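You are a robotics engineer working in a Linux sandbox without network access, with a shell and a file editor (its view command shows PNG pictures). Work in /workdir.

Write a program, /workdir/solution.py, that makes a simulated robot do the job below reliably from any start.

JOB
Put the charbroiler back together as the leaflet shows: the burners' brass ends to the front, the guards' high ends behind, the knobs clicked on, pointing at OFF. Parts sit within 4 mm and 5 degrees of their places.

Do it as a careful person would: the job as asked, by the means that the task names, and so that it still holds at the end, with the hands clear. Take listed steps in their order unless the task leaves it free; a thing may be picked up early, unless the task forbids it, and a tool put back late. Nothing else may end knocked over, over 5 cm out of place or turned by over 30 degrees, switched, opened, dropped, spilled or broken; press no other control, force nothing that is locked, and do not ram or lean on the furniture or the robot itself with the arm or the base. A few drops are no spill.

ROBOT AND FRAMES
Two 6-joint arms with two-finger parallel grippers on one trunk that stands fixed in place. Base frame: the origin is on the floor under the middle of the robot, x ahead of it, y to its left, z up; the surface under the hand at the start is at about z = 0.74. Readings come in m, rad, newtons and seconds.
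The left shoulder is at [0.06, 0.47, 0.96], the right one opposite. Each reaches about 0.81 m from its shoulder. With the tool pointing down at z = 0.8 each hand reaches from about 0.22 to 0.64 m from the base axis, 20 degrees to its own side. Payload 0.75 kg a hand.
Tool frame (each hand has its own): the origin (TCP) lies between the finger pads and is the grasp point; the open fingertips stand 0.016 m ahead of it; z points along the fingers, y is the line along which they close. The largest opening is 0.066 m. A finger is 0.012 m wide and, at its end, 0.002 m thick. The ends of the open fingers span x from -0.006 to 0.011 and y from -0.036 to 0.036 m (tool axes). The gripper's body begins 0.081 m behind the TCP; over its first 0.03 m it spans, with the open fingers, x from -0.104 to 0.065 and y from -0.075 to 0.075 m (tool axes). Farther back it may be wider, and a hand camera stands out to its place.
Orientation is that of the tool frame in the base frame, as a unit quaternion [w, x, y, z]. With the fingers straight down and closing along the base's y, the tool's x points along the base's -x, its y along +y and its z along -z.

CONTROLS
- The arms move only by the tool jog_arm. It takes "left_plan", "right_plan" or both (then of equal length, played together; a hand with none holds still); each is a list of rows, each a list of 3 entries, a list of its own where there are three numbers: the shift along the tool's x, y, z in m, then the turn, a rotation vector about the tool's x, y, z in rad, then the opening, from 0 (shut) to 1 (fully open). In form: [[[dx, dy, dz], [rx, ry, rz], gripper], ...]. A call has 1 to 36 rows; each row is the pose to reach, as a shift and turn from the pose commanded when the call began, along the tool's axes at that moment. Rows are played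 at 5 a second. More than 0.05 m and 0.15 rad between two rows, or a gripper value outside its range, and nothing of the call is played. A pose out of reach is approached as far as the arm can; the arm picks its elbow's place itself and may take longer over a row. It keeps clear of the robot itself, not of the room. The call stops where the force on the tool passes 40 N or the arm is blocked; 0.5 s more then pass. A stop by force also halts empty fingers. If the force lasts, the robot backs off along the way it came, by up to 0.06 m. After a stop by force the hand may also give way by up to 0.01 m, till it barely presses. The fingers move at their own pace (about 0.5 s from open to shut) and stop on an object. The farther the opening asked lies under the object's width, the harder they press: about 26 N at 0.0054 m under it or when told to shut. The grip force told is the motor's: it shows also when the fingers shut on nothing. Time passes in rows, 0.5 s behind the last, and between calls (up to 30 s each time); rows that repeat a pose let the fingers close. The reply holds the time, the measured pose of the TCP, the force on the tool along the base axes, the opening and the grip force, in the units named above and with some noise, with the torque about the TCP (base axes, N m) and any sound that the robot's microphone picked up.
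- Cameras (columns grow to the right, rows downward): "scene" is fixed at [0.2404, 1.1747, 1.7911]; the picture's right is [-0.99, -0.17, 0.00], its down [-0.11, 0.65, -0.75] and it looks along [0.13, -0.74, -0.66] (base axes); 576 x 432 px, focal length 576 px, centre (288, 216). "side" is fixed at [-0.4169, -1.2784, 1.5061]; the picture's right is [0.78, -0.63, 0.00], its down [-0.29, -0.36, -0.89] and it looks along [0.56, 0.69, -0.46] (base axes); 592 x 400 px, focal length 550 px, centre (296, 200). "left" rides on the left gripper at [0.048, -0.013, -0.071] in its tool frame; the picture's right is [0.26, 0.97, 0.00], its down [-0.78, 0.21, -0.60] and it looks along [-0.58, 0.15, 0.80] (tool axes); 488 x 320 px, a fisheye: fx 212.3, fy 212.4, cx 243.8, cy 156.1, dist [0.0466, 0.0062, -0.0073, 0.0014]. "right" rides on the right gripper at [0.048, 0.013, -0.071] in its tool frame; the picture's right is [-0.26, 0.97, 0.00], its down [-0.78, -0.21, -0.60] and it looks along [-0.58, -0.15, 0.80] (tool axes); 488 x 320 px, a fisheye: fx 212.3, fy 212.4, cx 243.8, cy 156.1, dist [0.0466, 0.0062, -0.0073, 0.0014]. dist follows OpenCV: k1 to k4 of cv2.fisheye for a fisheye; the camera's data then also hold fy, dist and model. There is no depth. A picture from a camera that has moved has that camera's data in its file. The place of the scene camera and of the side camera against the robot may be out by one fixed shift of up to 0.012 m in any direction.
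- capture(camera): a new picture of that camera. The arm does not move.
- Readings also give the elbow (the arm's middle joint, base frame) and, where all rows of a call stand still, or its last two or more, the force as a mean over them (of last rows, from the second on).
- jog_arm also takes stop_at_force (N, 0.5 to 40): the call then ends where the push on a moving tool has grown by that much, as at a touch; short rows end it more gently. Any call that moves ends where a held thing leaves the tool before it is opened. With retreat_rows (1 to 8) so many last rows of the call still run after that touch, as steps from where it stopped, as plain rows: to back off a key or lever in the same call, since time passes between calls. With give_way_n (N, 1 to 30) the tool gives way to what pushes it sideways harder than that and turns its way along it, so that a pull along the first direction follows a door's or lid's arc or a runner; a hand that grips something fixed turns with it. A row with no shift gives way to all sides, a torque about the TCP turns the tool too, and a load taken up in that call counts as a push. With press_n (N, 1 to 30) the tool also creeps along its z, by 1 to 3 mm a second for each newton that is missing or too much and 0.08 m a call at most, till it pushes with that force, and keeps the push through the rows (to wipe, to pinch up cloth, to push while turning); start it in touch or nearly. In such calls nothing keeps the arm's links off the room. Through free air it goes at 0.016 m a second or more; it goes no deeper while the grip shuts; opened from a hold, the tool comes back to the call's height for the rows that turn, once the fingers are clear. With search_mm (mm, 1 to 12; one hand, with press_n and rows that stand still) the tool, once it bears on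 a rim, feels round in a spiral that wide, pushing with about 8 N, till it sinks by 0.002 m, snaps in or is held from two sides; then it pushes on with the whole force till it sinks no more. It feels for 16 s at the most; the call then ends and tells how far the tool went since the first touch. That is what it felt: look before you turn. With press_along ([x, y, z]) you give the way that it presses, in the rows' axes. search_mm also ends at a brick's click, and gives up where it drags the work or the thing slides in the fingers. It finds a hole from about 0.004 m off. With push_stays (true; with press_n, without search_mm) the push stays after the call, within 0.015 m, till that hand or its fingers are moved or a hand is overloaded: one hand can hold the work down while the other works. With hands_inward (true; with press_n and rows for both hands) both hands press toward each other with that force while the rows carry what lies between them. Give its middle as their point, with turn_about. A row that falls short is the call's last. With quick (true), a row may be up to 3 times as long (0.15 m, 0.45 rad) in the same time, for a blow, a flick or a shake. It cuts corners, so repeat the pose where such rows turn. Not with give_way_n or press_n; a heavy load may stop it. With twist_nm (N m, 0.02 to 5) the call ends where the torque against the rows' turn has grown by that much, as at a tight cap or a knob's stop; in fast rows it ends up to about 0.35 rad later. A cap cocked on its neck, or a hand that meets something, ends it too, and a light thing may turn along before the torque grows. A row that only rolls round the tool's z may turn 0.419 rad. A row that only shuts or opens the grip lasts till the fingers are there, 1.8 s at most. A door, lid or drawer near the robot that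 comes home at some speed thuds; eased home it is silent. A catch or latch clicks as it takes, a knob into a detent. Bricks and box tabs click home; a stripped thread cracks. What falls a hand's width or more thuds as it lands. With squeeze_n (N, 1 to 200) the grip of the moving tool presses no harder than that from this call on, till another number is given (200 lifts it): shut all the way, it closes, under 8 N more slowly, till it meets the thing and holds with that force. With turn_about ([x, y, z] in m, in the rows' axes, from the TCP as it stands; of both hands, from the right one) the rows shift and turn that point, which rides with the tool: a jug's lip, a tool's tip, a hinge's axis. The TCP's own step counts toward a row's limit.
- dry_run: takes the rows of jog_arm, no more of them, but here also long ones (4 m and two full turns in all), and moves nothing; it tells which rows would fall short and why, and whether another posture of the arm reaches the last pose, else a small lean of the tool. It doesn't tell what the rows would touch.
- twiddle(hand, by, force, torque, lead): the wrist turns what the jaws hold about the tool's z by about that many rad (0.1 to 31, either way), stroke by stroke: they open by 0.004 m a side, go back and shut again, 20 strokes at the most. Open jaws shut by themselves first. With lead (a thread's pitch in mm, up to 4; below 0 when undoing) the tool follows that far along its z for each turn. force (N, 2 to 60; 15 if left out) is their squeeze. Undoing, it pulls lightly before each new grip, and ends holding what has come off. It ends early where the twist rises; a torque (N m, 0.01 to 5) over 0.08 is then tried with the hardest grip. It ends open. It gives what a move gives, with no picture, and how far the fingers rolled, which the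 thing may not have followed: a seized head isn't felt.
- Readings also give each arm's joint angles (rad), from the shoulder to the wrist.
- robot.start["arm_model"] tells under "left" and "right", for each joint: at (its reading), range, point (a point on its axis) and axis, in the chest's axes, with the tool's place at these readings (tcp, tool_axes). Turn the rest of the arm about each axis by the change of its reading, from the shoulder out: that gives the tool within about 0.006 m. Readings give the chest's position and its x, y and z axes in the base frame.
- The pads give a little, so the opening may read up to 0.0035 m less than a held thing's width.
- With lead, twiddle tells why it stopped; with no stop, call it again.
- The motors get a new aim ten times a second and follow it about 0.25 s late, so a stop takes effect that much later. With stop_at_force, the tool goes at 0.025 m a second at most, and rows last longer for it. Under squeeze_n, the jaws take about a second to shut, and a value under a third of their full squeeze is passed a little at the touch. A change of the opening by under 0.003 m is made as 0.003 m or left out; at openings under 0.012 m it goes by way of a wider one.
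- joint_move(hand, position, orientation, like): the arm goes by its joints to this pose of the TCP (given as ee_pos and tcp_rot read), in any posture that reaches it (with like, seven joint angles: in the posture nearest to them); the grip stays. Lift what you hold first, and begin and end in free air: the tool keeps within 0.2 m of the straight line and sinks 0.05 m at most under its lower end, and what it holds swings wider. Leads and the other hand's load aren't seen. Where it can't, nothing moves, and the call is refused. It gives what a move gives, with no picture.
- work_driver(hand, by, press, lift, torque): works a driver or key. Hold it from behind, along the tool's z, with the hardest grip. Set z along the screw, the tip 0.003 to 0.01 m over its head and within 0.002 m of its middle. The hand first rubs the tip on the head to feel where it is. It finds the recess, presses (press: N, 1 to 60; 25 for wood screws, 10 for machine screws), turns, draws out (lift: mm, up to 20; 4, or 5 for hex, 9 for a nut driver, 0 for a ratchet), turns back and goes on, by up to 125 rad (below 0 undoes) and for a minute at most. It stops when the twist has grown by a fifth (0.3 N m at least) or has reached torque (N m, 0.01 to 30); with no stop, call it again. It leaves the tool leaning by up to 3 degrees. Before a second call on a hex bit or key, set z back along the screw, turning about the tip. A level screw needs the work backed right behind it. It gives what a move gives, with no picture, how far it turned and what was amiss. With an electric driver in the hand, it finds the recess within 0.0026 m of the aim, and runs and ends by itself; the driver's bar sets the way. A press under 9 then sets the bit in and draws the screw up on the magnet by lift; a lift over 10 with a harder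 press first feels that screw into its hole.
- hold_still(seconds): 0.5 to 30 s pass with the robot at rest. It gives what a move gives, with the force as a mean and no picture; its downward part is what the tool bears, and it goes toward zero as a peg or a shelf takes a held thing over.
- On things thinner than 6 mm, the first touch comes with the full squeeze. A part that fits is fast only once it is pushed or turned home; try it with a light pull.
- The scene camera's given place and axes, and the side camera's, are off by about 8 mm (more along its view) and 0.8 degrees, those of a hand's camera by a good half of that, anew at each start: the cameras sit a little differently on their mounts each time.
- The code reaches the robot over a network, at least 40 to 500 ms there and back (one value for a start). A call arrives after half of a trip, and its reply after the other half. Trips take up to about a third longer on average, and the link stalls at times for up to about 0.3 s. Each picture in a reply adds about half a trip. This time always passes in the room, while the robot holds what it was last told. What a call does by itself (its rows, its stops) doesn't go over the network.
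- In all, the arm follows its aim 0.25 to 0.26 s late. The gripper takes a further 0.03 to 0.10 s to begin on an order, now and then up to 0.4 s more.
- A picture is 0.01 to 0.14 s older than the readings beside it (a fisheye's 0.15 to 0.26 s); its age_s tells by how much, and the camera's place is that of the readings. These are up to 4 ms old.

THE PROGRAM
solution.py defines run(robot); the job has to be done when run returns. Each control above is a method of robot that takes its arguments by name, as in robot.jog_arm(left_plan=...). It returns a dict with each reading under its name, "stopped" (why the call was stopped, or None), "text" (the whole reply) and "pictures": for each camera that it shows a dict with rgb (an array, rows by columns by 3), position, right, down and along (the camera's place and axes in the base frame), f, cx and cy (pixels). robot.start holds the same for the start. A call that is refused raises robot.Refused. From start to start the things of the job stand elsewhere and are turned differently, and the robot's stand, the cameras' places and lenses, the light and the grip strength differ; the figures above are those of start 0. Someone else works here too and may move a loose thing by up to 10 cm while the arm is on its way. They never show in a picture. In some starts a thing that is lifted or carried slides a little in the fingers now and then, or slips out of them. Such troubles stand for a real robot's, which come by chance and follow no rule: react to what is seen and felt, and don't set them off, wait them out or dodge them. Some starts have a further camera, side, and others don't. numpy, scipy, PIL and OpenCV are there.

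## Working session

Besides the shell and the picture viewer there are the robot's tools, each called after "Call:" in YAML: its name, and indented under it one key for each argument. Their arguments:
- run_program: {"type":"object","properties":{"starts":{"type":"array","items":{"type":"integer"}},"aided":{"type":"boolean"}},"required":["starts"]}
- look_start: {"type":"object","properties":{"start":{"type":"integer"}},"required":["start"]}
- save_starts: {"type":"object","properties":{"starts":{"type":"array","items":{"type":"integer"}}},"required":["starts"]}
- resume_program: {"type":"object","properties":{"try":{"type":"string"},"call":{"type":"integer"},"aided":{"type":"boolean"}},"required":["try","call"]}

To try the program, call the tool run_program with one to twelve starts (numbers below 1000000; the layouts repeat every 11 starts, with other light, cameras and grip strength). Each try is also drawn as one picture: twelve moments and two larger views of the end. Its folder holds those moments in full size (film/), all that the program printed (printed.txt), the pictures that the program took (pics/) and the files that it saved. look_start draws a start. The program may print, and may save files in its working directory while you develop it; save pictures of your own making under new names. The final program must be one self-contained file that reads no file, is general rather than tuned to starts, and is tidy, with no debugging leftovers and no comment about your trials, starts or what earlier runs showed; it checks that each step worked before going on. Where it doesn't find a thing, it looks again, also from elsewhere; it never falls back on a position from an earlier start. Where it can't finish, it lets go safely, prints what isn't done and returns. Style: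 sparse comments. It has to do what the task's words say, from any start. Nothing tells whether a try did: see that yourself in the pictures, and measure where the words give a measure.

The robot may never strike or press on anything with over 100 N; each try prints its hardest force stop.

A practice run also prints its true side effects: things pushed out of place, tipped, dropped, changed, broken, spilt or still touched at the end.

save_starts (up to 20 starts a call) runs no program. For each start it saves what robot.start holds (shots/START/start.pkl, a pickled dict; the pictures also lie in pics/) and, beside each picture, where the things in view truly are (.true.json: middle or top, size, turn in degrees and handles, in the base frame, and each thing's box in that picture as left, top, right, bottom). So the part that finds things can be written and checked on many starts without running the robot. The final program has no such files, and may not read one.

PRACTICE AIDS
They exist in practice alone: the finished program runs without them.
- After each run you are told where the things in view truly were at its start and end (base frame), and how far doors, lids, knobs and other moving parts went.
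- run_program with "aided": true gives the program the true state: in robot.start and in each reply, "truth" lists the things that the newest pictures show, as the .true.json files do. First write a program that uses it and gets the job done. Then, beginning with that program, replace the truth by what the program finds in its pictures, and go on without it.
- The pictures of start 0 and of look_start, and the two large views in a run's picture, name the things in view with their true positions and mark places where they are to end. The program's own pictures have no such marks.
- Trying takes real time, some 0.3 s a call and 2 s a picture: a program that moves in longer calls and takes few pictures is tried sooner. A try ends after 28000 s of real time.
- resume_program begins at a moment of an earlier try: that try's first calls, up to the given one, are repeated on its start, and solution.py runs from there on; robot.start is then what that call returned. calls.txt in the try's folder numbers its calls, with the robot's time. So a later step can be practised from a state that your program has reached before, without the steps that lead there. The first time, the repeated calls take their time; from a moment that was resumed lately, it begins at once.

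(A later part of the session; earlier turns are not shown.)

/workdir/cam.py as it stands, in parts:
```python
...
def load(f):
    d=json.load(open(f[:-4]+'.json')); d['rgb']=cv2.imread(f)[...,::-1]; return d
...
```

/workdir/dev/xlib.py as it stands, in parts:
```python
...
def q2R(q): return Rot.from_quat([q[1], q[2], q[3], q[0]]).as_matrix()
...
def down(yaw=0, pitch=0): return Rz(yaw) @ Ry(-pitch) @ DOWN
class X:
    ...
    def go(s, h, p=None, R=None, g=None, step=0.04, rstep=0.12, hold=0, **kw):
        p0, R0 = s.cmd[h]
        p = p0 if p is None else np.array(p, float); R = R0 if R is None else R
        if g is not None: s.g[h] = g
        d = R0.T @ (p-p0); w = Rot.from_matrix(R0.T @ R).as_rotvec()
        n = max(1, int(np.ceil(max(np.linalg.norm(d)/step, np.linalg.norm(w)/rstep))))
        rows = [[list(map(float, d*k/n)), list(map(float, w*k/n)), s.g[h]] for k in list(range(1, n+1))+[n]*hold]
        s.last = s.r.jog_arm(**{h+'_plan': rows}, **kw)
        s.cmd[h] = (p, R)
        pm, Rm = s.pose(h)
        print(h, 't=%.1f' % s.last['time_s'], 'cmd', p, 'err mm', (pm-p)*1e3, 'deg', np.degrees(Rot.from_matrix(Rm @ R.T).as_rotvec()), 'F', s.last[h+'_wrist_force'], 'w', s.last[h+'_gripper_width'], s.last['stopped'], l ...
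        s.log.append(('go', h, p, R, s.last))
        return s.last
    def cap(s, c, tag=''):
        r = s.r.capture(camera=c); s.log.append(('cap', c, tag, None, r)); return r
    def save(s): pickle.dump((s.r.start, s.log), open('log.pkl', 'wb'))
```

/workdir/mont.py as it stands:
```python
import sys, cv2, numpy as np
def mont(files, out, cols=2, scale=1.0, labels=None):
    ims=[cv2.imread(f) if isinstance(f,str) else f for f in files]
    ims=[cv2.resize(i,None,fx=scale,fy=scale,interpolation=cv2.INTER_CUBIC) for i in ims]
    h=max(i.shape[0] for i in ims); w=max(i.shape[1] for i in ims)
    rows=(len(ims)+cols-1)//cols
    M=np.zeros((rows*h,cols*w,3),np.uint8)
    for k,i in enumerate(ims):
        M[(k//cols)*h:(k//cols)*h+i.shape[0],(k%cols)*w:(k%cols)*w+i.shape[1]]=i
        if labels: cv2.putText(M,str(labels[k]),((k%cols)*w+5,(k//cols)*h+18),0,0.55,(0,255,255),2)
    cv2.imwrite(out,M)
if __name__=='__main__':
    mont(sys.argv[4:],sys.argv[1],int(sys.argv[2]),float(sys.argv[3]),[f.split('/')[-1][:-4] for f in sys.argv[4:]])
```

```bash
cd /workdir; cat > dev/xkin.py <<'E'
SH = {'left': np.array([0.06, 0.47, 0.96]), 'right': np.array([0.06, -0.47, 0.96])}
MIR = {'left': np.array([-1, 1, 1, -1, 1, -1.]), 'right': np.ones(6)}
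L1, A1, L2, L3 = 0.3059, 0.196, 0.3, 0.1997
def rz(a): c, s = np.cos(a), np.sin(a); return np.array([[c, -s, 0], [s, c, 0], [0, 0, 1.]])
def ry(a): c, s = np.cos(a), np.sin(a); return np.array([[c, 0, s], [0, 1., 0], [-s, 0, c]])
def q6(h, q7): return np.array(q7)[[0, 1, 3, 4, 5, 6]]*MIR[h]
def fk(h, q):
    B = rz(q[0]); F = B @ ry(q[1]+q[2]); R = F @ rz(q[3]) @ ry(q[4]) @ rz(q[5])
    return SH[h]+B @ ry(q[1]+A1)[:, 2]*L1+F[:, 2]*L2+R[:, 2]*L3, R
def ik(h, p, R):
    w = p-R[:, 2]*L3-SH[h]; d = np.linalg.norm(w)
    if d > 0.600: return None
    q0 = np.arctan2(w[1], w[0]); r = np.hypot(w[0], w[1])
    e = np.arccos((d*d-L1*L1-L2*L2)/(2*L1*L2)); a = np.arctan2(r, w[2])-np.arctan2(L2*np.sin(e), L1+L2*np.cos(e))
    W = (rz(q0) @ ry(a+e)).T @ R
    q = np.array([q0, a-A1, e+A1, np.arctan2(W[1, 2], W[0, 2]), np.arccos(np.clip(W[2, 2], -1, 1)), np.arctan2(W[2, 1], -W[2, 0])])
    if q[1] > 1.2 or q[2] > 3.0 or q[4] > 2.15 or abs(q[3]) > 2.9 or abs(q[5]) > 2.95: return None
    return q
CAM = {'left': (np.array([0.048, -0.013, -0.071]), np.array([[0.26, 0.97, 0], [-0.78, 0.21, -0.6], [-0.58, 0.15, 0.8]]).T),
       'right': (np.array([0.048, 0.013, -0.071]), np.array([[-0.26, 0.97, 0], [-0.78, -0.21, -0.6], [-0.58, -0.15, 0.8]]).T)}
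def aim(h, target, R, dist, up=20):
    t, C = CAM[h]; d = C @ np.array([0, -np.sin(np.radians(up)), np.cos(np.radians(up))])
    return np.array(target)-R @ (t+d*dist)
E
python3 - <<'E'
exec(open('dev/xlib.py').read()); exec(open('dev/xkin.py').read())
import json,glob
st,log=pickle.load(open('runs/003_start0/log.pkl','rb'))
for e in log:
    if e[0]=='go':
        h=e[1]; r=e[4]; q=q6(h,r[h+'_joint angles']); p,R=fk(h,q)
        print(h,(p-r[h+'_ee_pos'])*1e3,np.degrees(Rot.from_matrix(R@q2R(r[h+'_tcp_rot']).T).as_rotvec()), ik(h,p,R)-q)
for s in range(20):
    d=pickle.load(open(f'shots/{s}/start.pkl','rb'))
    out=[]
    for h in ('left','right'):
        c=d['pictures'][h]; R=q2R(d[h+'_tcp_rot']); out+=[R.T@(c['position']-d[h+'_ee_pos']),R.T@c['along'],c['f'],c['cx'],c['cy']]
    print(s,list(d['pictures']),d['chest position'],d['arm_model']['left']['point'][1],d['left_ee_pos'],d['right_ee_pos'],*out[:5], d['pictures']['left']['rgb'].shape,d['pictures']['left']['dist'], d['pictures']['scene']['position'],d['pictures']['scene']['rgb'].shape)
for s in (0,11,1,12):
    print([t['centre'][:2]+[t['yaw']] for t in json.load(open(f'shots/{s}/pics/000_scene.true.json'))['things']][:4])
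E
```

```text
left [-0.0945  0.4383  0.2777] [-0.0979  0.0539  0.0107] [ 0. -0. -0. -0.  0.  0.]
left [-0.0746 -0.6346  0.4332] [ 0.0346 -0.0101 -0.1775] [-0. -0. -0. -0.  0. -0.]
left [ 0.4562 -0.4321  0.579 ] [ 0.0655 -0.0194 -0.0153] [ 0.  0. -0. -0.  0.  0.]
right [ 0.1951 -0.1938 -0.2071] [-0.0954  0.0501  0.0367] [ 0. -0.  0.  0. -0.  0.]
right [-0.6283  0.7244  0.5524] [0.0718 0.0645 0.0488] [ 0. -0.  0. -0. -0. -0.]
0 ['scene', 'right', 'left', 'side'] [-0.0001, 0.0, 0.96] [0.06, 0.47, 0.0] [0.2896, 0.0231, 1.0672] [0.3472, -0.2329, 1.0793] [ 0.049  -0.0123 -0.0712] [-0.5782  0.1514  0.8017] 212.3 243.8 156.1 (320, 488, 3) [ 0.0466  0.0062 -0.0073  0.0014] [0.2404 1.1747 1.7911] (432, 576, 3)
1 ['scene', 'right', 'left', 'side'] [0.0002, -0.0001, 0.9598] [0.06, 0.47, 0.0] [0.3479, 0.0639, 1.0216] [0.2857, -0.2096, 1.122] [ 0.0474 -0.0129 -0.0711] [-0.5757  0.1541  0.803 ] 212.3 243.8 156.1 (320, 488, 3) [ 0.0466  0.0062 -0.0073  0.0014] [-0.0047  0.8646  2.0767] (432, 576, 3)
2 ['scene', 'right', 'left', 'side'] [-0.0002, -0.0002, 0.9601] [0.06, 0.47, 0.0] [0.3216, 0.1474, 1.0292] [0.3808, -0.1734, 0.9996] [ 0.0487 -0.0129 -0.0713] [-0.5774  0.1535  0.8019] 212.3 243.8 156.1 (320, 488, 3) [ 0.0466  0.0062 -0.0073  0.0014] [-0.1483 -0.7261  1.6888] (432, 576, 3)
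3 ['scene', 'right', 'left', 'side'] [-0.0001, 0.0, 0.9601] [0.06, 0.47, 0.0] [0.2728, 0.0978, 1.0728] [0.3247, -0.1413, 1.0006] [ 0.0457 -0.0127 -0.0684] [-0.5762  0.1549  0.8024] 212.3 243.8 156.1 (320, 488, 3) [ 0.0466  0.0062 -0.0073  0.0014] [-0.1218 -0.8135  2.1574] (432, 576, 3)
4 ['scene', 'right', 'left', 'side'] [-0.0001, 0.0001, 0.9599] [0.06, 0.47, 0.0] [0.3307, 0.1274, 1.0383] [0.3026, -0.1848, 1.0805] [ 0.0474 -0.0136 -0.0711] [-0.5765  0.1528  0.8027] 212.3 243.8 156.1 (320, 488, 3) [ 0.0466  0.0062 -0.0073  0.0014] [-0.3546 -1.0626  2.3297] (432, 576, 3)
5 ['scene', 'right', 'left', 'side'] [0.0001, 0.0002, 0.9602] [0.06, 0.47, 0.0] [0.3601, 0.2123, 1.0526] [0.3296, -0.1293, 1.0009] [ 0.0481 -0.0124 -0.071 ] [-0.5761  0.1533  0.8029] 212.3 243.8 156.1 (320, 488, 3) [ 0.0466  0.0062 -0.0073  0.0014] [-0.0226  0.7369  1.8237] (432, 576, 3)
6 ['scene', 'right', 'left', 'side'] [-0.0001, -0.0, 0.96] [0.06, 0.47, 0.0] [0.3414, 0.0952, 1.0343] [0.3671, -0.2011, 1.0461] [ 0.0483 -0.0136 -0.071 ] [-0.5777  0.1544  0.8015] 212.3 243.8 156.1 (320, 488, 3) [ 0.0466  0.0062 -0.0073  0.0014] [-0.1224  0.5804  1.7026] (432, 576, 3)
7 ['scene', 'right', 'left', 'side'] [0.0002, -0.0001, 0.96] [0.06, 0.47, 0.0] [0.3493, 0.0574, 1.0362] [0.3472, -0.233, 1.0905] [ 0.0486 -0.0127 -0.0713] [-0.5768  0.1541  0.8021] 212.3 243.8 156.1 (320, 488, 3) [ 0.0466  0.0062 -0.0073  0.0014] [-0.6329  0.9566  2.0808] (432, 576, 3)
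8 ['scene', 'right', 'left', 'side'] [0.0001, -0.0, 0.9599] [0.06, 0.47, 0.0] [0.4113, 0.2391, 1.0008] [0.3239, -0.1429, 1.0007] [ 0.0473 -0.0132 -0.071 ] [-0.5769  0.1537  0.8022] 212.3 243.8 156.1 (320, 488, 3) [ 0.0466  0.0062 -0.0073  0.0014] [-0.5345 -0.9853  2.1456] (432, 576, 3)
9 ['scene', 'right', 'left', 'side'] [-0.0, 0.0001, 0.96] [0.06, 0.47, 0.0] [0.3066, 0.1785, 1.0912] [0.3347, -0.1148, 1.0004] [ 0.0472 -0.0129 -0.0714] [-0.5773  0.1547  0.8017] 212.3 243.8 156.1 (320, 488, 3) [ 0.0466  0.0062 -0.0073  0.0014] [-0.4093  1.0004  2.3212] (432, 576, 3)
10 ['scene', 'right', 'left', 'side'] [0.0, -0.0001, 0.9601] [0.06, 0.47, 0.0] [0.3747, 0.1862, 1.0] [0.3764, -0.1825, 1.0005] [ 0.0474 -0.0127 -0.071 ] [-0.5758  0.1522  0.8032] 212.3 243.8 156.1 (320, 488, 3) [ 0.0466  0.0062 -0.0073  0.0014] [0.1616 0.7402 1.7307] (432, 576, 3)
11 ['scene', 'right', 'left', 'side'] [0.0002, 0.0, 0.96] [0.06, 0.47, 0.0] [0.3478, 0.0666, 0.9996] [0.3316, -0.2552, 1.062] [ 0.0481 -0.0133 -0.071 ] [-0.5771  0.1512  0.8025] 212.3 243.8 156.1 (320, 488, 3) [ 0.0466  0.0062 -0.0073  0.0014] [-0.1122 -0.7608  1.7929] (432, 576, 3)
12 ['scene', 'right', 'left', 'side'] [0.0, 0.0001, 0.96] [0.06, 0.47, 0.0] [0.2846, 0.0557, 1.0624] [0.313, -0.1659, 1.0795] [ 0.0488 -0.0134 -0.0711] [-0.5746  0.1545  0.8037] 212.3 243.8 156.1 (320, 488, 3) [ 0.0466  0.0062 -0.0073  0.0014] [-0.0732  0.9032  2.0161] (432, 576, 3)
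13 ['scene', 'right', 'left', 'side'] [0.0, 0.0, 0.9602] [0.06, 0.47, 0.0] [0.3156, 0.1595, 1.0382] [0.3346, -0.1164, 0.9997] [ 0.0477 -0.0124 -0.0707] [-0.5784  0.1545  0.8009] 212.3 243.8 156.1 (320, 488, 3) [ 0.0466  0.0062 -0.0073  0.0014] [-0.4652 -1.3113  2.0568] (432, 576, 3)
14 ['scene', 'right', 'left', 'side'] [0.0, 0.0, 0.96] [0.06, 0.47, 0.0] [0.2734, 0.0963, 1.0808] [0.3149, -0.1622, 1.108] [ 0.049  -0.0128 -0.0712] [-0.5774  0.1539  0.8019] 212.3 243.8 156.1 (320, 488, 3) [ 0.0466  0.0062 -0.0073  0.0014] [-0.35   -0.8656  1.9921] (432, 576, 3)
15 ['scene', 'right', 'left', 'side'] [0.0001, -0.0, 0.9602] [0.06, 0.47, 0.0] [0.3426, 0.0899, 1.0] [0.3624, -0.2097, 1.0509] [ 0.0477 -0.0132 -0.0713] [-0.5763  0.151   0.8032] 212.3 243.8 156.1 (320, 488, 3) [ 0.0466  0.0062 -0.0073  0.0014] [-0.2249  1.1204  2.2447] (432, 576, 3)
16 ['scene', 'right', 'left', 'side'] [0.0, -0.0, 0.9601] [0.06, 0.47, 0.0] [0.3616, 0.2098, 1.0394] [0.2782, -0.0809, 1.0823] [ 0.0484 -0.0132 -0.0712] [-0.5767  0.1522  0.8026] 212.3 243.8 156.1 (320, 488, 3) [ 0.0466  0.0062 -0.0073  0.0014] [-0.0969 -0.5607  1.8708] (432, 576, 3)
17 ['scene', 'right', 'left', 'side'] [-0.0001, -0.0, 0.9601] [0.06, 0.47, 0.0] [0.3799, 0.1763, 1.001] [0.313, -0.1661, 1.1063] [ 0.0486 -0.0123 -0.0709] [-0.5761  0.154   0.8027] 212.3 243.8 156.1 (320, 488, 3) [ 0.0466  0.0062 -0.0073  0.0014] [0.313  0.7711 1.7068] (432, 576, 3)
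18 ['scene', 'right', 'left', 'side'] [0.0002, 0.0, 0.9601] [0.06, 0.47, 0.0] [0.3526, 0.0311, 0.9982] [0.344, -0.2381, 1.0996] [ 0.0481 -0.0128 -0.0713] [-0.5755  0.1535  0.8032] 212.3 243.8 156.1 (320, 488, 3) [ 0.0466  0.0062 -0.0073  0.0014] [-0.2123  0.5806  1.5737] (432, 576, 3)
19 ['scene', 'right', 'left', 'side'] [0.0001, -0.0, 0.9597] [0.06, 0.47, 0.0] [0.3611, 0.2112, 1.0482] [0.2752, -0.0923, 1.0783] [ 0.0476 -0.012  -0.071 ] [-0.5757  0.1526  0.8031] 212.3 243.8 156.1 (320, 488, 3) [ 0.0466  0.0062 -0.0073  0.0014] [0.263  0.7046 1.868 ] (432, 576, 3)
[[0.237, 0.181, -20.0], [0.477, 0.206, -3.0], [0.328, 0.224, -9.0], [0.56, 0.234, 1.0]]
[[0.237, 0.181, -20.0], [0.477, 0.206, -3.0], [0.328, 0.224, -9.0], [0.56, 0.234, 1.0]]
[[0.245, 0.263, 27.0], [0.474, 0.268, -2.0], [0.343, 0.282, -4.0], [0.598, 0.252, -4.0]]
[[0.245, 0.263, 27.0], [0.474, 0.268, -2.0], [0.343, 0.282, -4.0], [0.598, 0.252, -4.0]]
```

```bash
cd /workdir; cat >> dev/xkin.py <<'E'
def hand_pts(h, p, R):
    P = [[x, y, 0.016] for x in (-.006, .011) for y in (-.036, 0, .036)]
    P += [[x, y, -0.04] for x in (-.02, .02) for y in (-.06, 0, .06)]
    P += [[x, y, z] for x in (-.104, -.05, 0, .065) for y in (-.075, 0, .075) for z in (-.07, -.11, -.15)]
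    P += [[x, y, z] for x in (-.04, .04) for y in (-.04, .04) for z in (-.2, -.24)]
    return p+np.array(P) @ R.T
def tour(x, h, poses, zsafe=1.08):
    for p, R, g in poses:
        p = np.array(p); p0, R0 = x.cmd[h]
        near = np.linalg.norm(p-p0) < 0.12 and Rot.from_matrix(R0.T @ R).magnitude() < 0.2
        if not near:
            up = lambda p, R: next((u for u in ([p[0], p[1], max(p[2], zsafe)]-k*0.02*np.r_[(p-SH[h])[:2]/np.linalg.norm((p-SH[h])[:2]), 0] for k in range(20)) if ik(h, u, R) is not None), p)
            x.go(h, up(p0, R0)); x.go(h, up(p, R), R)
        x.go(h, p, R, g=g, hold=2); x.cap(h)
E
cat > gen1.py <<'E'
exec(open('dev/xlib.py').read()); exec(open('dev/xkin.py').read())
A=np.array([0.7713,0.4828,.74]);B=np.array([0.7294,0.0501,.74]);C=np.array([0.8623,0.0712,1.0254])
u=B-A; v=C-B; v-=u*(u@v)/(u@u); n=np.cross(u,v); n/=np.linalg.norm(n); print(n)
def clear(h,p,R):
    P=hand_pts(h,p,R); c=[(P[:,2]-.74).min()-0.03]
    for lo,hi in (([.355,-.305,.74],[.635,.035,.925]),([.23,-.305,.74],[.36,.035,.86]),([.625,-.305,.74],[.635,.035,.995]),([-.3,-.62,.7],[.2,.62,.875])):
        d=np.maximum(np.array(lo)-P,P-hi); c.append(np.where((d>0).any(1),np.linalg.norm(np.maximum(d,0),axis=1),d.max(1)).min())
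    m=(P[:,1]>0)&(P[:,1]<.55)&(P[:,2]<1.06)
    if m.any(): c.append(((P[m]-A)@n).min())
    return min(c)
out=[]
for j,vv in enumerate((0.76,0.47,0.18)):
    for uu in ((0.18,0.5,0.82) if j!=1 else (0.82,0.5,0.18)):
        T=A+u*uu+v*vv; best=None
        for yaw in range(-40,21,10):
            for pit in range(20,76,5):
                R=down(yaw,pit)
                for dist in (0.10,0.11,0.12,0.13,0.14,0.16):
                    p=aim('left',T,R,dist,18)
                    if ik('left',p,R) is None or clear('left',p,R)<0.022: continue
                    cp=p+R@CAM['left'][0]; cs=(cp-T)@n/dist
                    s=dist/cs
                    if best is None or s<best[0]: best=(s,yaw,pit,p)
        print(T,best); out.append((best[3].round(4).tolist(),best[1],best[2]))
print(out)
rt=[]
for T,yaw,pit,dist in [((.58,-.22,.85),0,0,.17),((.58,-.14,.85),0,5,.17),((.58,-.07,.85),20,15,.18),((.40,-.22,.85),180,0,.17),((.40,-.14,.85),180,0,.17),((.40,-.06,.85),180,0,.17),((.39,-.2,.85),170,20,.17),((.37,-.28,.9),180,0,.15),((.37,-.28,.9),90,0,.15),((.49,-.28,.9),-90,0,.16),((.40,-.28,.9),-90,0,.16),((.61,-.29,.92),0,0,.15),((.60,-.29,.92),40,20,.15),((.37,-.28,.9),0,0,.15),((.31,-.2,.85),0,0,.14),((.31,-.08,.85),0,0,.14),((.27,-.14,.85),0,0,.12),((.27,-.225,.85),90,0,.12),((.27,-.225,.85),180,0,.12),((.31,-.2,.85),180,0,.14),((.31,-.14,.85),90,0,.16),((.45,-.14,.88),90,0,.3),((.45,-.14,.88),0,0,.3),((.42,-.14,.88),180,0,.3),((.36,-.3,.84),90,40,.2),((.58,-.3,.86),70,40,.2)]:
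    R=down(yaw,pit)
    for k in range(20):
        p=aim('right',T,R,dist+k*.01,15)
        if clear('right',p,R)>0.02: break
    q=ik('right',p,R); print(T,yaw,pit,k,p,q)
    if q is not None: rt.append((p.round(4).tolist(),yaw,pit))
open('dev/e2.py','w').write(f'''
def run(robot):
    x = X(robot)
    x.go('left', [0.4, 0.35, 1.08], down(0, 20))
    for p,a,b in {out}:
        x.go('left', np.array(x.cmd['left'][0])+[-0.03,0,0.02]); x.go('left', np.array(p)+[-0.03,0,0.02], down(a,b)); x.go('left', p, hold=2); x.cap('left')
    x.go('left', [0.4, 0.4, 1.08], down(0, 20))
    tour(x,'right',[(p,down(a,b),1.) for p,a,b in {rt}])
    x.save()
''')
E
python3 gen1.py
```

```text
[-0.9055  0.0877  0.4152]
[0.8623 0.3954 0.9569] (np.float64(0.13021883913790264), -10, 70, array([0.8272, 0.4053, 0.9815]))
[0.8489 0.2569 0.9569] (np.float64(0.13566470029472186), -10, 75, array([0.8118, 0.2672, 0.9783]))
[0.8355 0.1184 0.9569] (np.float64(0.1762657006941301), -20, 70, array([0.7641, 0.145 , 0.9828]))
[0.7979 0.1221 0.8741] (np.float64(0.13860572643089714), -20, 65, array([0.7576, 0.1398, 0.903 ]))
[0.8113 0.2605 0.8741] (np.float64(0.12611053771818093), -10, 65, array([0.7784, 0.2701, 0.9018]))
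[0.8247 0.399  0.8741] (np.float64(0.12611053771818093), -10, 65, array([0.7918, 0.4085, 0.9018]))
[0.7871 0.4027 0.7914] (np.float64(0.13023779870888372), -10, 45, array([0.7567, 0.411 , 0.8335]))
[0.7737 0.2642 0.7914] (np.float64(0.13023779870888372), -10, 45, array([0.7433, 0.2725, 0.8335]))
[0.7603 0.1257 0.7914] (np.float64(0.1313378206454761), -10, 55, array([0.7231, 0.1352, 0.8275]))
[([0.8272, 0.4053, 0.9815], -10, 70), ([0.8118, 0.2672, 0.9783], -10, 75), ([0.7641, 0.145, 0.9828], -20, 70), ([0.7576, 0.1398, 0.903], -20, 65), ([0.7784, 0.2701, 0.9018], -10, 65), ([0.7918, 0.4085, 0.9018], -10, 65), ([0.7567, 0.411, 0.8335], -10, 45), ([0.7433, 0.2725, 0.8335], -10, 45), ([0.7231, 0.1352, 0.8275], -10, 55)]
(0.58, -0.22, 0.85) 0 0 3 [ 0.5563 -0.2149  0.9646] [0.4748 0.8296 0.5884 0.     1.7236 0.4748]
(0.58, -0.14, 0.85) 0 5 3 [ 0.5464 -0.1349  0.9621] None
(0.58, -0.07, 0.85) 20 15 4 [ 0.5173 -0.0855  0.9706] [ 0.7315  0.7634  0.7141 -0.0978  1.4212  0.3852]
(0.4, -0.22, 0.85) 180 0 3 [ 0.4237 -0.2251  0.9646] [ 0.5926  0.2998  1.4886  0.      1.3532 -2.549 ]
(0.4, -0.14, 0.85) 180 0 3 [ 0.4237 -0.1451  0.9646] [ 0.7291  0.4733  1.2165  0.      1.4518 -2.4125]
(0.4, -0.06, 0.85) 180 0 3 [ 0.4237 -0.0651  0.9646] [ 0.839   0.7327  0.7676  0.      1.6412 -2.3026]
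(0.39, -0.2, 0.85) 170 20 5 [ 0.4622 -0.2198  0.9646] [ 0.4699  0.6392  0.9751  0.2128  1.8053 -2.4766]
(0.37, -0.28, 0.9) 180 0 0 [ 0.3758 -0.2806  0.9682] [ 0.5403  0.0724  1.7928  0.      1.2764 -2.6012]
(0.37, -0.28, 0.9) 90 0 0 [ 0.3694 -0.2858  0.9682] [ 0.5371  0.0471  1.8249  0.      1.2696 -1.0337]
(0.49, -0.28, 0.9) -90 0 0 [ 0.4915 -0.2707  0.9775] [0.4328 0.4212 1.2574 0.     1.463  2.0036]
(0.4, -0.28, 0.9) -90 0 0 [ 0.4015 -0.2707  0.9775] [0.5284 0.1503 1.6579 0.     1.3334 2.0992]
(0.61, -0.29, 0.92) 0 0 2 [ 0.5971 -0.2876  1.0068] None
(0.6, -0.29, 0.92) 40 20 0 [ 0.5776 -0.308   0.9821] [ 0.2485  0.442   1.2488  0.1644  1.1391 -0.495 ]
(0.37, -0.28, 0.9) 0 0 0 [ 0.3642 -0.2794  0.9682] [0.5596 0.0436 1.8293 0.     1.2687 0.5596]
(0.31, -0.2, 0.85) 0 0 0 [ 0.3078 -0.2003  0.9089] [0.8276 0.1405 1.9163 0.     1.0848 0.8276]
(0.31, -0.08, 0.85) 0 0 0 [ 0.3078 -0.0803  0.9089] [1.0043 0.4283 1.4808 0.     1.2325 1.0043]
(0.27, -0.14, 0.85) 0 0 1 [ 0.2714 -0.1412  0.8996] [0.9993 0.2263 1.8288 0.     1.0865 0.9993]
(0.27, -0.225, 0.85) 90 0 1 [ 0.2712 -0.2236  0.8996] [ 0.8621  0.0343  2.093   0.      1.0142 -0.7087]
(0.27, -0.225, 0.85) 180 0 1 [ 0.2686 -0.2238  0.8996] [ 0.868   0.0289  2.0999  0.      1.0128 -2.2736]
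(0.31, -0.2, 0.85) 180 0 0 [ 0.3122 -0.1997  0.9089] [ 0.8201  0.1505  1.9024  0.      1.0887 -2.3215]
(0.31, -0.14, 0.85) 90 0 4 [ 0.3049 -0.1637  0.9646] [ 0.8964  0.1509  1.7015  0.      1.2892 -0.6744]
(0.45, -0.14, 0.88) 90 0 0 [ 0.4358 -0.1995  1.0874] [ 0.6238  0.4029  0.9172  0.      1.8216 -0.947 ]
(0.45, -0.14, 0.88) 0 0 0 [ 0.3905 -0.1258  1.0874] [0.8057 0.475  0.7997 0.     1.8669 0.8057]
(0.42, -0.14, 0.88) 180 0 0 [ 0.4795 -0.1542  1.0874] None
(0.36, -0.3, 0.84) 90 40 0 [ 0.3549 -0.3918  0.9126] [-0.1685  0.0315  2.2358  0.7675  1.1497 -2.165 ]
(0.58, -0.3, 0.86) 70 40 0 [ 0.5438 -0.3845  0.9326] [-0.0797  0.3943  1.6195  0.7861  1.0669 -1.6753]
```

```bash
cd /workdir; python3 - <<'E'
s=open('dev/xkin.py').read()
s=s.replace("x.go(h, up(p0, R0)); x.go(h, up(p, R), R)","x.go(h, up(p0, R0)); goj(x, h, up(p, R), R)")
s+='''
def goj(x, h, p, R):
    qa, qb = ik(h, *x.cmd[h]), ik(h, np.array(p), R)
    if qa is None or qb is None: return x.go(h, p, R)
    n = int(abs(qb[5]-qa[5])/1.5)+1
    pa = x.cmd[h][0]
    for k in range(1, n+1):
        Rk = fk(h, qa+(qb-qa)*k/n)[1]; x.go(h, pa+(np.array(p)-pa)*k/n, Rk, rstep=0.14)
'''
open('dev/xkin.py','w').write(s)
s=open('dev/xlib.py').read()
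s=s.replace("        print(h, 't=","        if s.last['stopped'] or hold: print(h, 't=")
open('dev/xlib.py','w').write(s)
E
cat dev/xlib.py dev/xkin.py dev/e2.py > solution.py
```

```text
(no output)
```

Call:
run_program:
  starts: [0]
  aided: true

```text
start 0: the program ran to its end; ended at 201 s after 128 calls; force stops 0; side effects: none; picture: runs/004_start0/film.png
truly, at the start (base frame, m): tube burner middle [0.237, 0.181, 0.752], turned -20.0 degrees; flame radiant middle [0.477, 0.206, 0.753], turned -3.0 degrees; tube burner middle [0.328, 0.224, 0.752], turned -9.0 degrees; flame radiant middle [0.56, 0.234, 0.753], turned 1.0 degrees; tube burner middle [0.406, 0.188, 0.752], turned 3.0 degrees; flame radiant middle [0.652, 0.234, 0.753], turned -169.0 degrees; cast iron grate middle [0.282, -0.463, 0.752], turned 10.0 degrees; cast iron grate middle [0.38, -0.46, 0.752], turned 0.0 degrees; cast iron grate middle [0.472, -0.457, 0.752], turned -2.0 degrees; cast iron grate middle [0.615, -0.456, 0.752], turned 2.0 degrees; cast iron grate middle [0.743, -0.365, 0.752], turned -160.0 degrees; splash guard middle [0.389, 0.393, 0.781], turned -93.0 degrees; splash guard middle [0.561, 0.514, 0.781], turned 57.0 degrees; grease trough middle [0.542, -0.752, 0.76], turned 164.0 degrees; gas knob middle [0.332, -0.68, 0.755], turned -136.0 degrees; gas knob middle [0.392, -0.64, 0.755], turned -90.0 degrees
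truly, at the end (base frame, m): tube burner middle [0.237, 0.181, 0.752], turned -20.0 degrees; flame radiant middle [0.477, 0.206, 0.753], turned -3.0 degrees; tube burner middle [0.328, 0.224, 0.752], turned -9.0 degrees; flame radiant middle [0.56, 0.234, 0.753], turned 1.0 degrees; tube burner middle [0.406, 0.188, 0.752], turned 3.0 degrees; flame radiant middle [0.652, 0.234, 0.753], turned -169.0 degrees; cast iron grate middle [0.282, -0.463, 0.752], turned 10.0 degrees; cast iron grate middle [0.38, -0.46, 0.752], turned 0.0 degrees; cast iron grate middle [0.472, -0.457, 0.752], turned -2.0 degrees; cast iron grate middle [0.615, -0.456, 0.752], turned 2.0 degrees; cast iron grate middle [0.743, -0.365, 0.752], turned -160.0 degrees; splash guard middle [0.389, 0.393, 0.781], turned -93.0 degrees; splash guard middle [0.561, 0.514, 0.781], turned 57.0 degrees; grease trough middle [0.542, -0.752, 0.76], turned 164.0 degrees; gas knob middle [0.332, -0.68, 0.755], turned -136.0 degrees; gas knob middle [0.392, -0.64, 0.755], turned -90.0 degrees
=79.5 cmd [ 0.4237 -0.0651  0.9646] err mm [ 0.4 -0.8  1.2] deg [-0.1146  0.1146  0.2292] F [-12.8, -15.4, -5.7] w 0.066 None []
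right t=86.1 cmd [ 0.4622 -0.2198  0.9646] err mm [ 0.8 -0.1  6.8] deg [ 0.8224 -0.5227 -0.2949] F [3.2, 0.2, 3.1] w 0.066 None []
right t=92.1 cmd [ 0.3758 -0.2806  0.9682] err mm [1.3 0.7 7. ] deg [ 0.5729 -0.4584 -0.1146] F [0.8, -0.1, 5.2] w 0.066 None []
right t=100.4 cmd [ 0.3694 -0.2858  0.9682] err mm [1.1 1.3 7.2] deg [ 0.5673 -0.7294  0.    ] F [1.7, 0.7, 4.3] w 0.066 None []
right t=112.0 cmd [ 0.4915 -0.2707  0.9775] err mm [ 1.2  0.4 -2.4] deg [-0.      0.6479  0.081 ] F [7.8, 3.0, 4.0] w 0.066 None []
right t=114.6 cmd [ 0.4015 -0.2707  0.9775] err mm [ 2.2 -0.1 -8. ] deg [-0.5673  1.3776 -0.    ] F [10.9, 6.3, 0.9] w 0.066 None []
right t=124.1 cmd [ 0.5776 -0.308   0.9821] err mm [-0.5 -0.7 -3. ] deg [ 0.2062  0.73   -0.1518] F [7.1, 1.5, 3.0] w 0.066 None []
right t=130.4 cmd [ 0.3642 -0.2794  0.9682] err mm [ 0.6 -0.6  6.8] deg [ 0.5729 -0.6875  0.1146] F [1.6, 0.0, 4.9] w 0.066 None []
right t=133.0 cmd [ 0.3078 -0.2003  0.9089] err mm [2.1 0.4 7.1] deg [ 0.6875 -0.5729  0.    ] F [1.6, 1.7, 4.5] w 0.066 None []
right t=139.4 cmd [ 0.3078 -0.0803  0.9089] err mm [1.4 0.1 6.5] deg [ 0.5729 -0.4584  0.    ] F [1.4, 2.0, 4.0] w 0.066 None []
right t=141.8 cmd [ 0.2714 -0.1412  0.8996] err mm [-1.  -1.4 -8.7] deg [-1.1459  0.5729  0.1146] F [5.4, 10.8, -1.1] w 0.066 None []
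right t=150.9 cmd [ 0.2712 -0.2236  0.8996] err mm [1.7 2.6 7.8] deg [ 0.4862 -0.6483  0.    ] F [1.6, 0.2, 5.0] w 0.066 None []
right t=160.2 cmd [ 0.2686 -0.2238  0.8996] err mm [2.8 1.3 7.6] deg [ 0.3438 -0.573  -0.2292] F [1.1, 0.5, 4.1] w 0.066 None []
right t=162.6 cmd [ 0.3122 -0.1997  0.9089] err mm [-1.  -1.2  2.2] deg [ 0.1146 -0.3438  0.    ] F [-6.8, -6.0, -1.6] w 0.066 None []
right t=171.3 cmd [ 0.3049 -0.1637  0.9646] err mm [ 1.8 -0.1  7. ] deg [ 0.2431 -0.4052  0.1621] F [0.5, 1.2, 4.2] w 0.066 None []
right t=176.7 cmd [ 0.4358 -0.1995  1.0874] err mm [-0.9 -0.8  2.2] deg [-0.081  0.081  0.   ] F [-12.3, -7.8, -6.7] w 0.066 None []
right t=184.3 cmd [ 0.3905 -0.1258  1.0874] err mm [ 0.6 -1.4  2.9] deg [-0.1146  0.      0.3438] F [-10.1, -10.8, -7.9] w 0.066 None []
right t=193.2 cmd [ 0.3549 -0.3918  0.9126] err mm [ 1.2 -0.1  5.3] deg [ 0.3817 -0.9002  0.1036] F [0.8, -1.1, 3.7] w 0.066 None []
right t=199.7 cmd [ 0.5438 -0.3845  0.9326] err mm [ 1.1 -0.1  5.6] deg [ 0.4197 -0.3772 -0.1226] F [2.2, -0.6, 4.8] w 0.066 None []
```

```bash
cd /workdir; ls runs/004_start0/pics/*png | xargs -n1 basename | tr '\n' ' '; python3 - <<'E'
import glob,cv2
from mont import mont
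f=sorted(glob.glob('runs/004_start0/pics/*_left.png'))[1:]
ims=[cv2.rotate(cv2.imread(x)[:200,130:380],cv2.ROTATE_180) for x in f]
mont([ims[i] for i in (0,1,2,5,4,3,6,7,8)],'view/a.png',3,2.4)
E
```

```text
000_left.png 000_right.png 000_scene.png 000_side.png 006_left.png 011_left.png 016_left.png 021_left.png 026_left.png 031_left.png 036_left.png 040_left.png 045_left.png 052_right.png 057_right.png 063_right.png 066_right.png 068_right.png 073_right.png 078_right.png 085_right.png 092_right.png 095_right.png 101_right.png 106_right.png 108_right.png 113_right.png 115_right.png 121_right.png 127_right.png 129_right.png 135_right.png 140_right.png 145_right.png 151_right.png 156_right.png 
```

View /workdir/view/a.png

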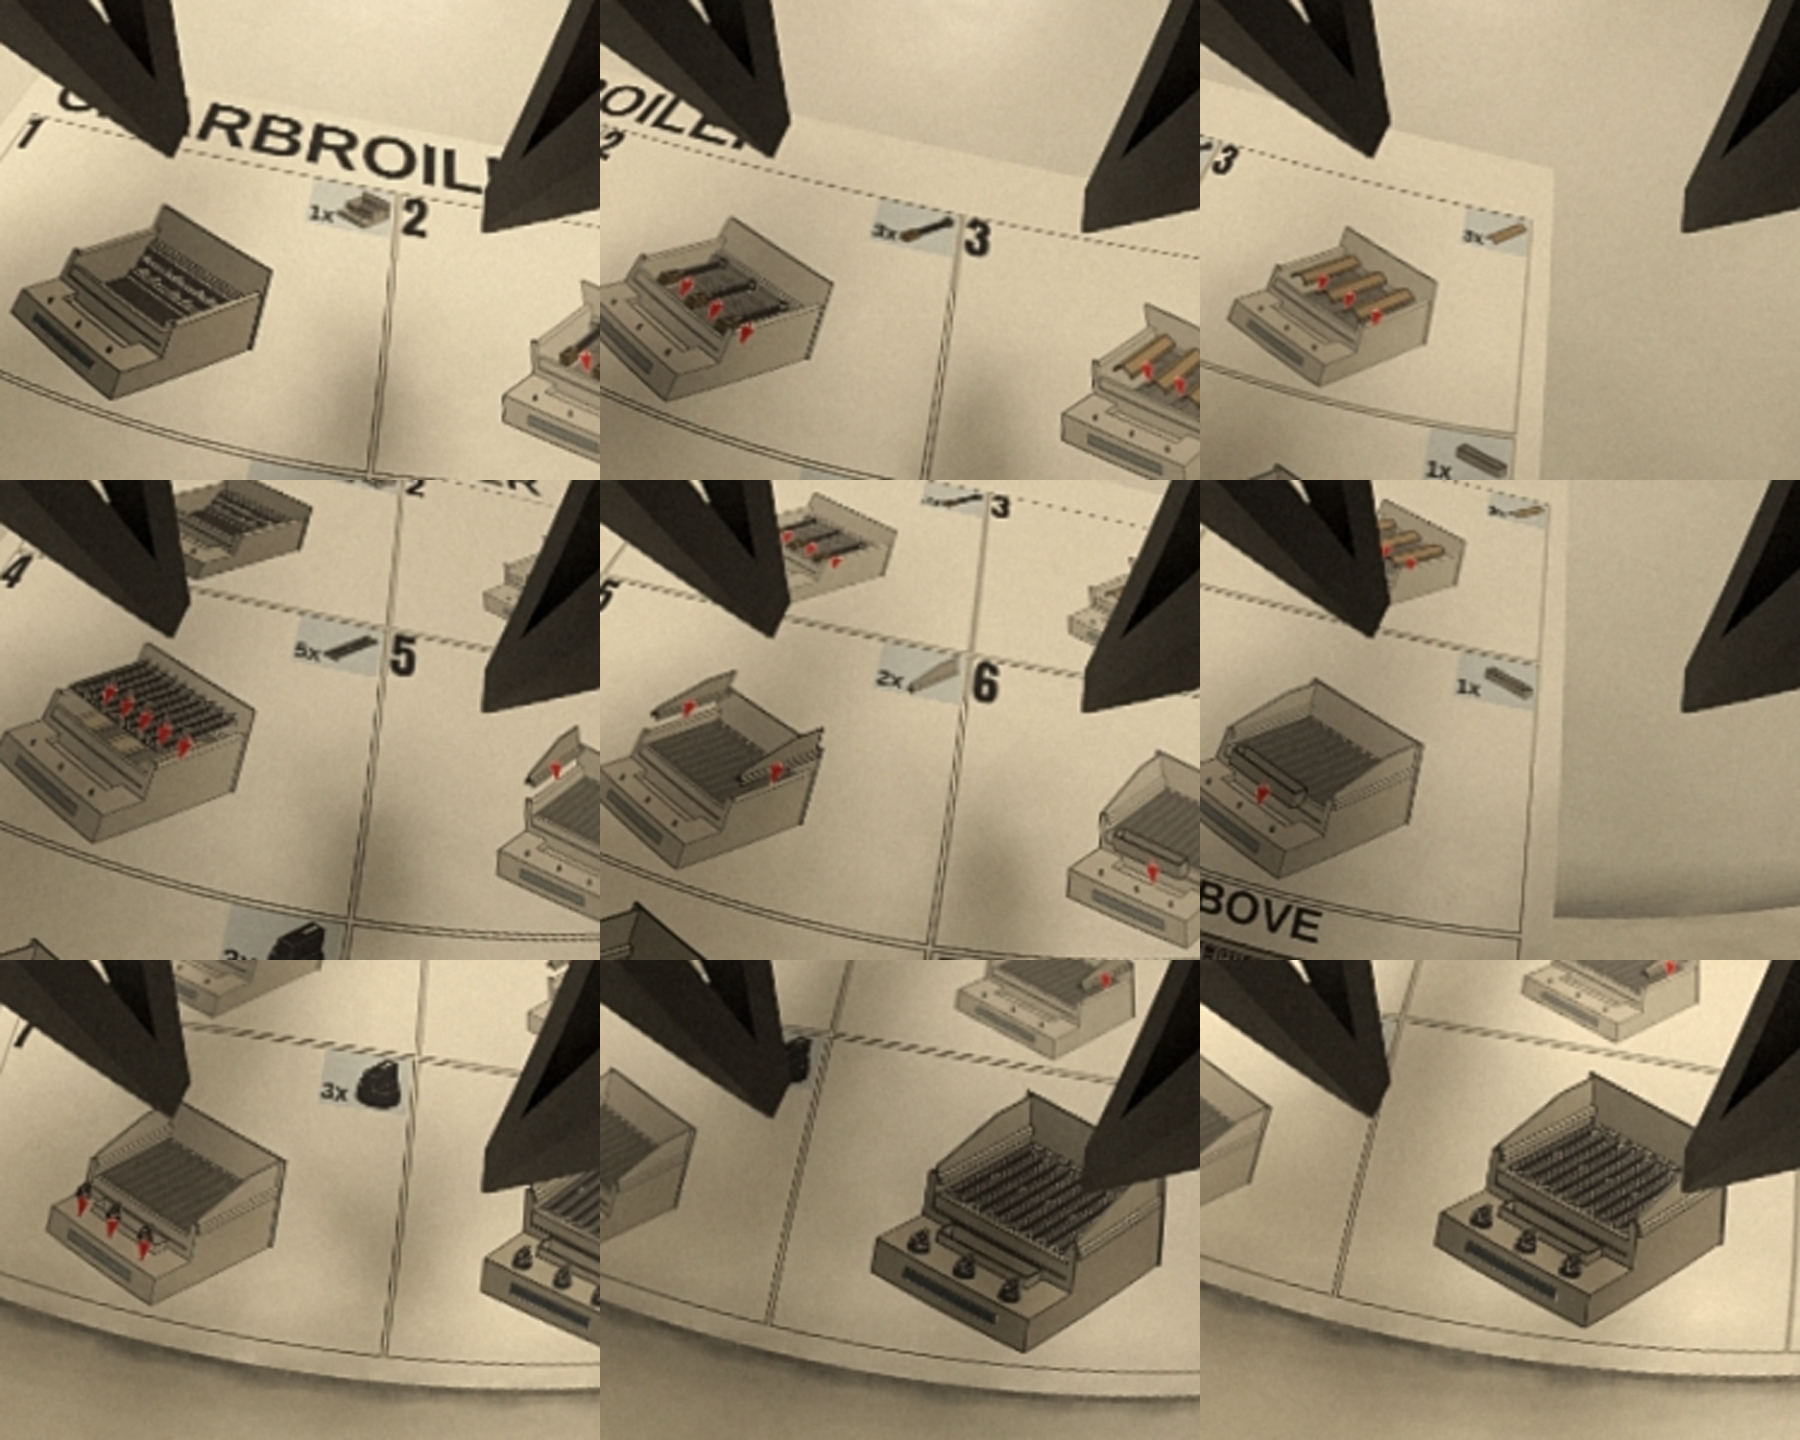

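```bash
cd /workdir; head -14 runs/004_start0/printed.txt; python3 - <<'E'
import pickle
st,log=pickle.load(open('runs/004_start0/log.pkl','rb'))
for e in log[26:38]:
    if e[0]=='go': print(e[2],e[4]['left_ee_pos'],e[4]['stopped'], [l for l in e[4]['text'].split('\n') if ':' not in l or not (l.startswith('left') or l.startswith('right') or l.startswith('chest'))])
import glob,cv2,numpy as np
from mont import mont
f=sorted(glob.glob('runs/004_start0/pics/*_right.png'))[1:]
g=lambda x:(255*(cv2.imread(x)/255.)**0.55).astype(np.uint8)
for k in range(4):
    mont([g(x) for x in f[k*6:k*6+6]],f'view/b{k}.png',2,1.9,[x[-13:-10] for x in f[k*6:k*6+6]])
E
```

```text
left t=8.6 cmd [0.8272 0.4053 0.9815] err mm [-0.8 -2.5 -4. ] deg [-1.1192  0.5474 -0.3414] F [-17.5, -1.2, 1.1] w 0.066 None []
left t=14.0 cmd [0.8118 0.2672 0.9783] err mm [-0.8 -1.5 -1.9] deg [-1.138   0.4393 -0.1572] F [-10.7, 7.1, 3.8] w 0.066 None []
left t=19.3 cmd [0.7641 0.145  0.9828] err mm [-2.  -1.   0.2] deg [-0.8053  0.5013 -0.0335] F [-17.0, 9.3, 0.0] w 0.066 None []
left t=24.2 cmd [0.7576 0.1398 0.903 ] err mm [-2.  -1.8  3.1] deg [-0.8222  0.4436  0.1745] F [-14.5, 10.5, 3.7] w 0.066 None []
left t=29.3 cmd [0.7784 0.2701 0.9018] err mm [-2.7 -2.1  1.1] deg [-0.9647  0.5126 -0.1658] F [-9.8, 7.0, 4.1] w 0.066 None []
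left t=34.6 cmd [0.7918 0.4085 0.9018] err mm [-2.2 -2.8 -1.9] deg [-1.5067  0.4628  0.0407] F [-8.8, -1.9, 5.6] w 0.066 None []
left t=39.9 cmd [0.7567 0.411  0.8335] err mm [-3.  -3.7 -2.6] deg [-1.0746  0.2085 -0.2692] F [-15.4, -0.1, 2.1] w 0.066 None []
left t=44.6 cmd [0.7433 0.2725 0.8335] err mm [ 5.7 76.7 -1. ] deg [-2.194   0.563  -0.4934] F [-16.3, 2.5, 2.4] w 0.066 None []
left t=49.2 cmd [0.7231 0.1352 0.8275] err mm [ 19.5 204.2   1.2] deg [-0.5698  9.6408 -1.2519] F [-15.0, 4.7, 2.4] w 0.066 None []
right t=58.4 cmd [ 0.5563 -0.2149  0.9646] err mm [-2.3 -0.7  1.2] deg [-0.2292  0.3438 -0.3438] F [-18.1, -8.6, -4.0] w 0.066 None []
right t=64.6 cmd [ 0.5173 -0.0855  0.9706] err mm [0.3 0.9 6.7] deg [ 0.3905 -0.105   0.1466] F [2.5, 1.1, 4.4] w 0.066 None []
right t=74.8 cmd [ 0.4237 -0.2251  0.9646] err mm [1.5 1.4 3. ] deg [ 0.4584 -0.1146 -0.3438] F [4.0, 4.1, 4.0] w 0.066 None []
right t=77.1 cmd [ 0.4237 -0.1451  0.9646] err mm [-1.1 -1.8  3. ] deg [0.     0.1146 0.1146] F [-10.0, -9.7, -3.9] w 0.066 None []
right t=79.5 cmd [ 0.4237 -0.0651  0.9646] err mm [ 0.4 -0.8  1.2] deg [-0.1146  0.1146  0.2292] F [-12.8, -15.4, -5.7] w 0.066 None []
[0.7267 0.411  0.8535] [0.7232, 0.4095, 0.8413] None ['time_s: 38.4']
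[0.7567 0.411  0.8335] [0.7537, 0.4073, 0.8309] None ['time_s: 39.9']
[0.7267 0.411  0.8535] [0.7228, 0.41, 0.8246] None ['time_s: 41.7']
[0.7133 0.2725 0.8535] [0.7146, 0.3534, 0.8265] None ['time_s: 43.0']
[0.7433 0.2725 0.8335] [0.749, 0.3492, 0.8325] None ['time_s: 44.6']
[0.7133 0.2725 0.8535] [0.717, 0.3539, 0.8259] None ['time_s: 46.5']
[0.6931 0.1352 0.8475] [0.7152, 0.3437, 0.8264] None ['time_s: 47.7']
[0.7231 0.1352 0.8275] [0.7426, 0.3394, 0.8287] None ['time_s: 49.2']
[0.4  0.4  1.08] [0.4786, 0.6089, 1.1157] None ['time_s: 53.4']
```

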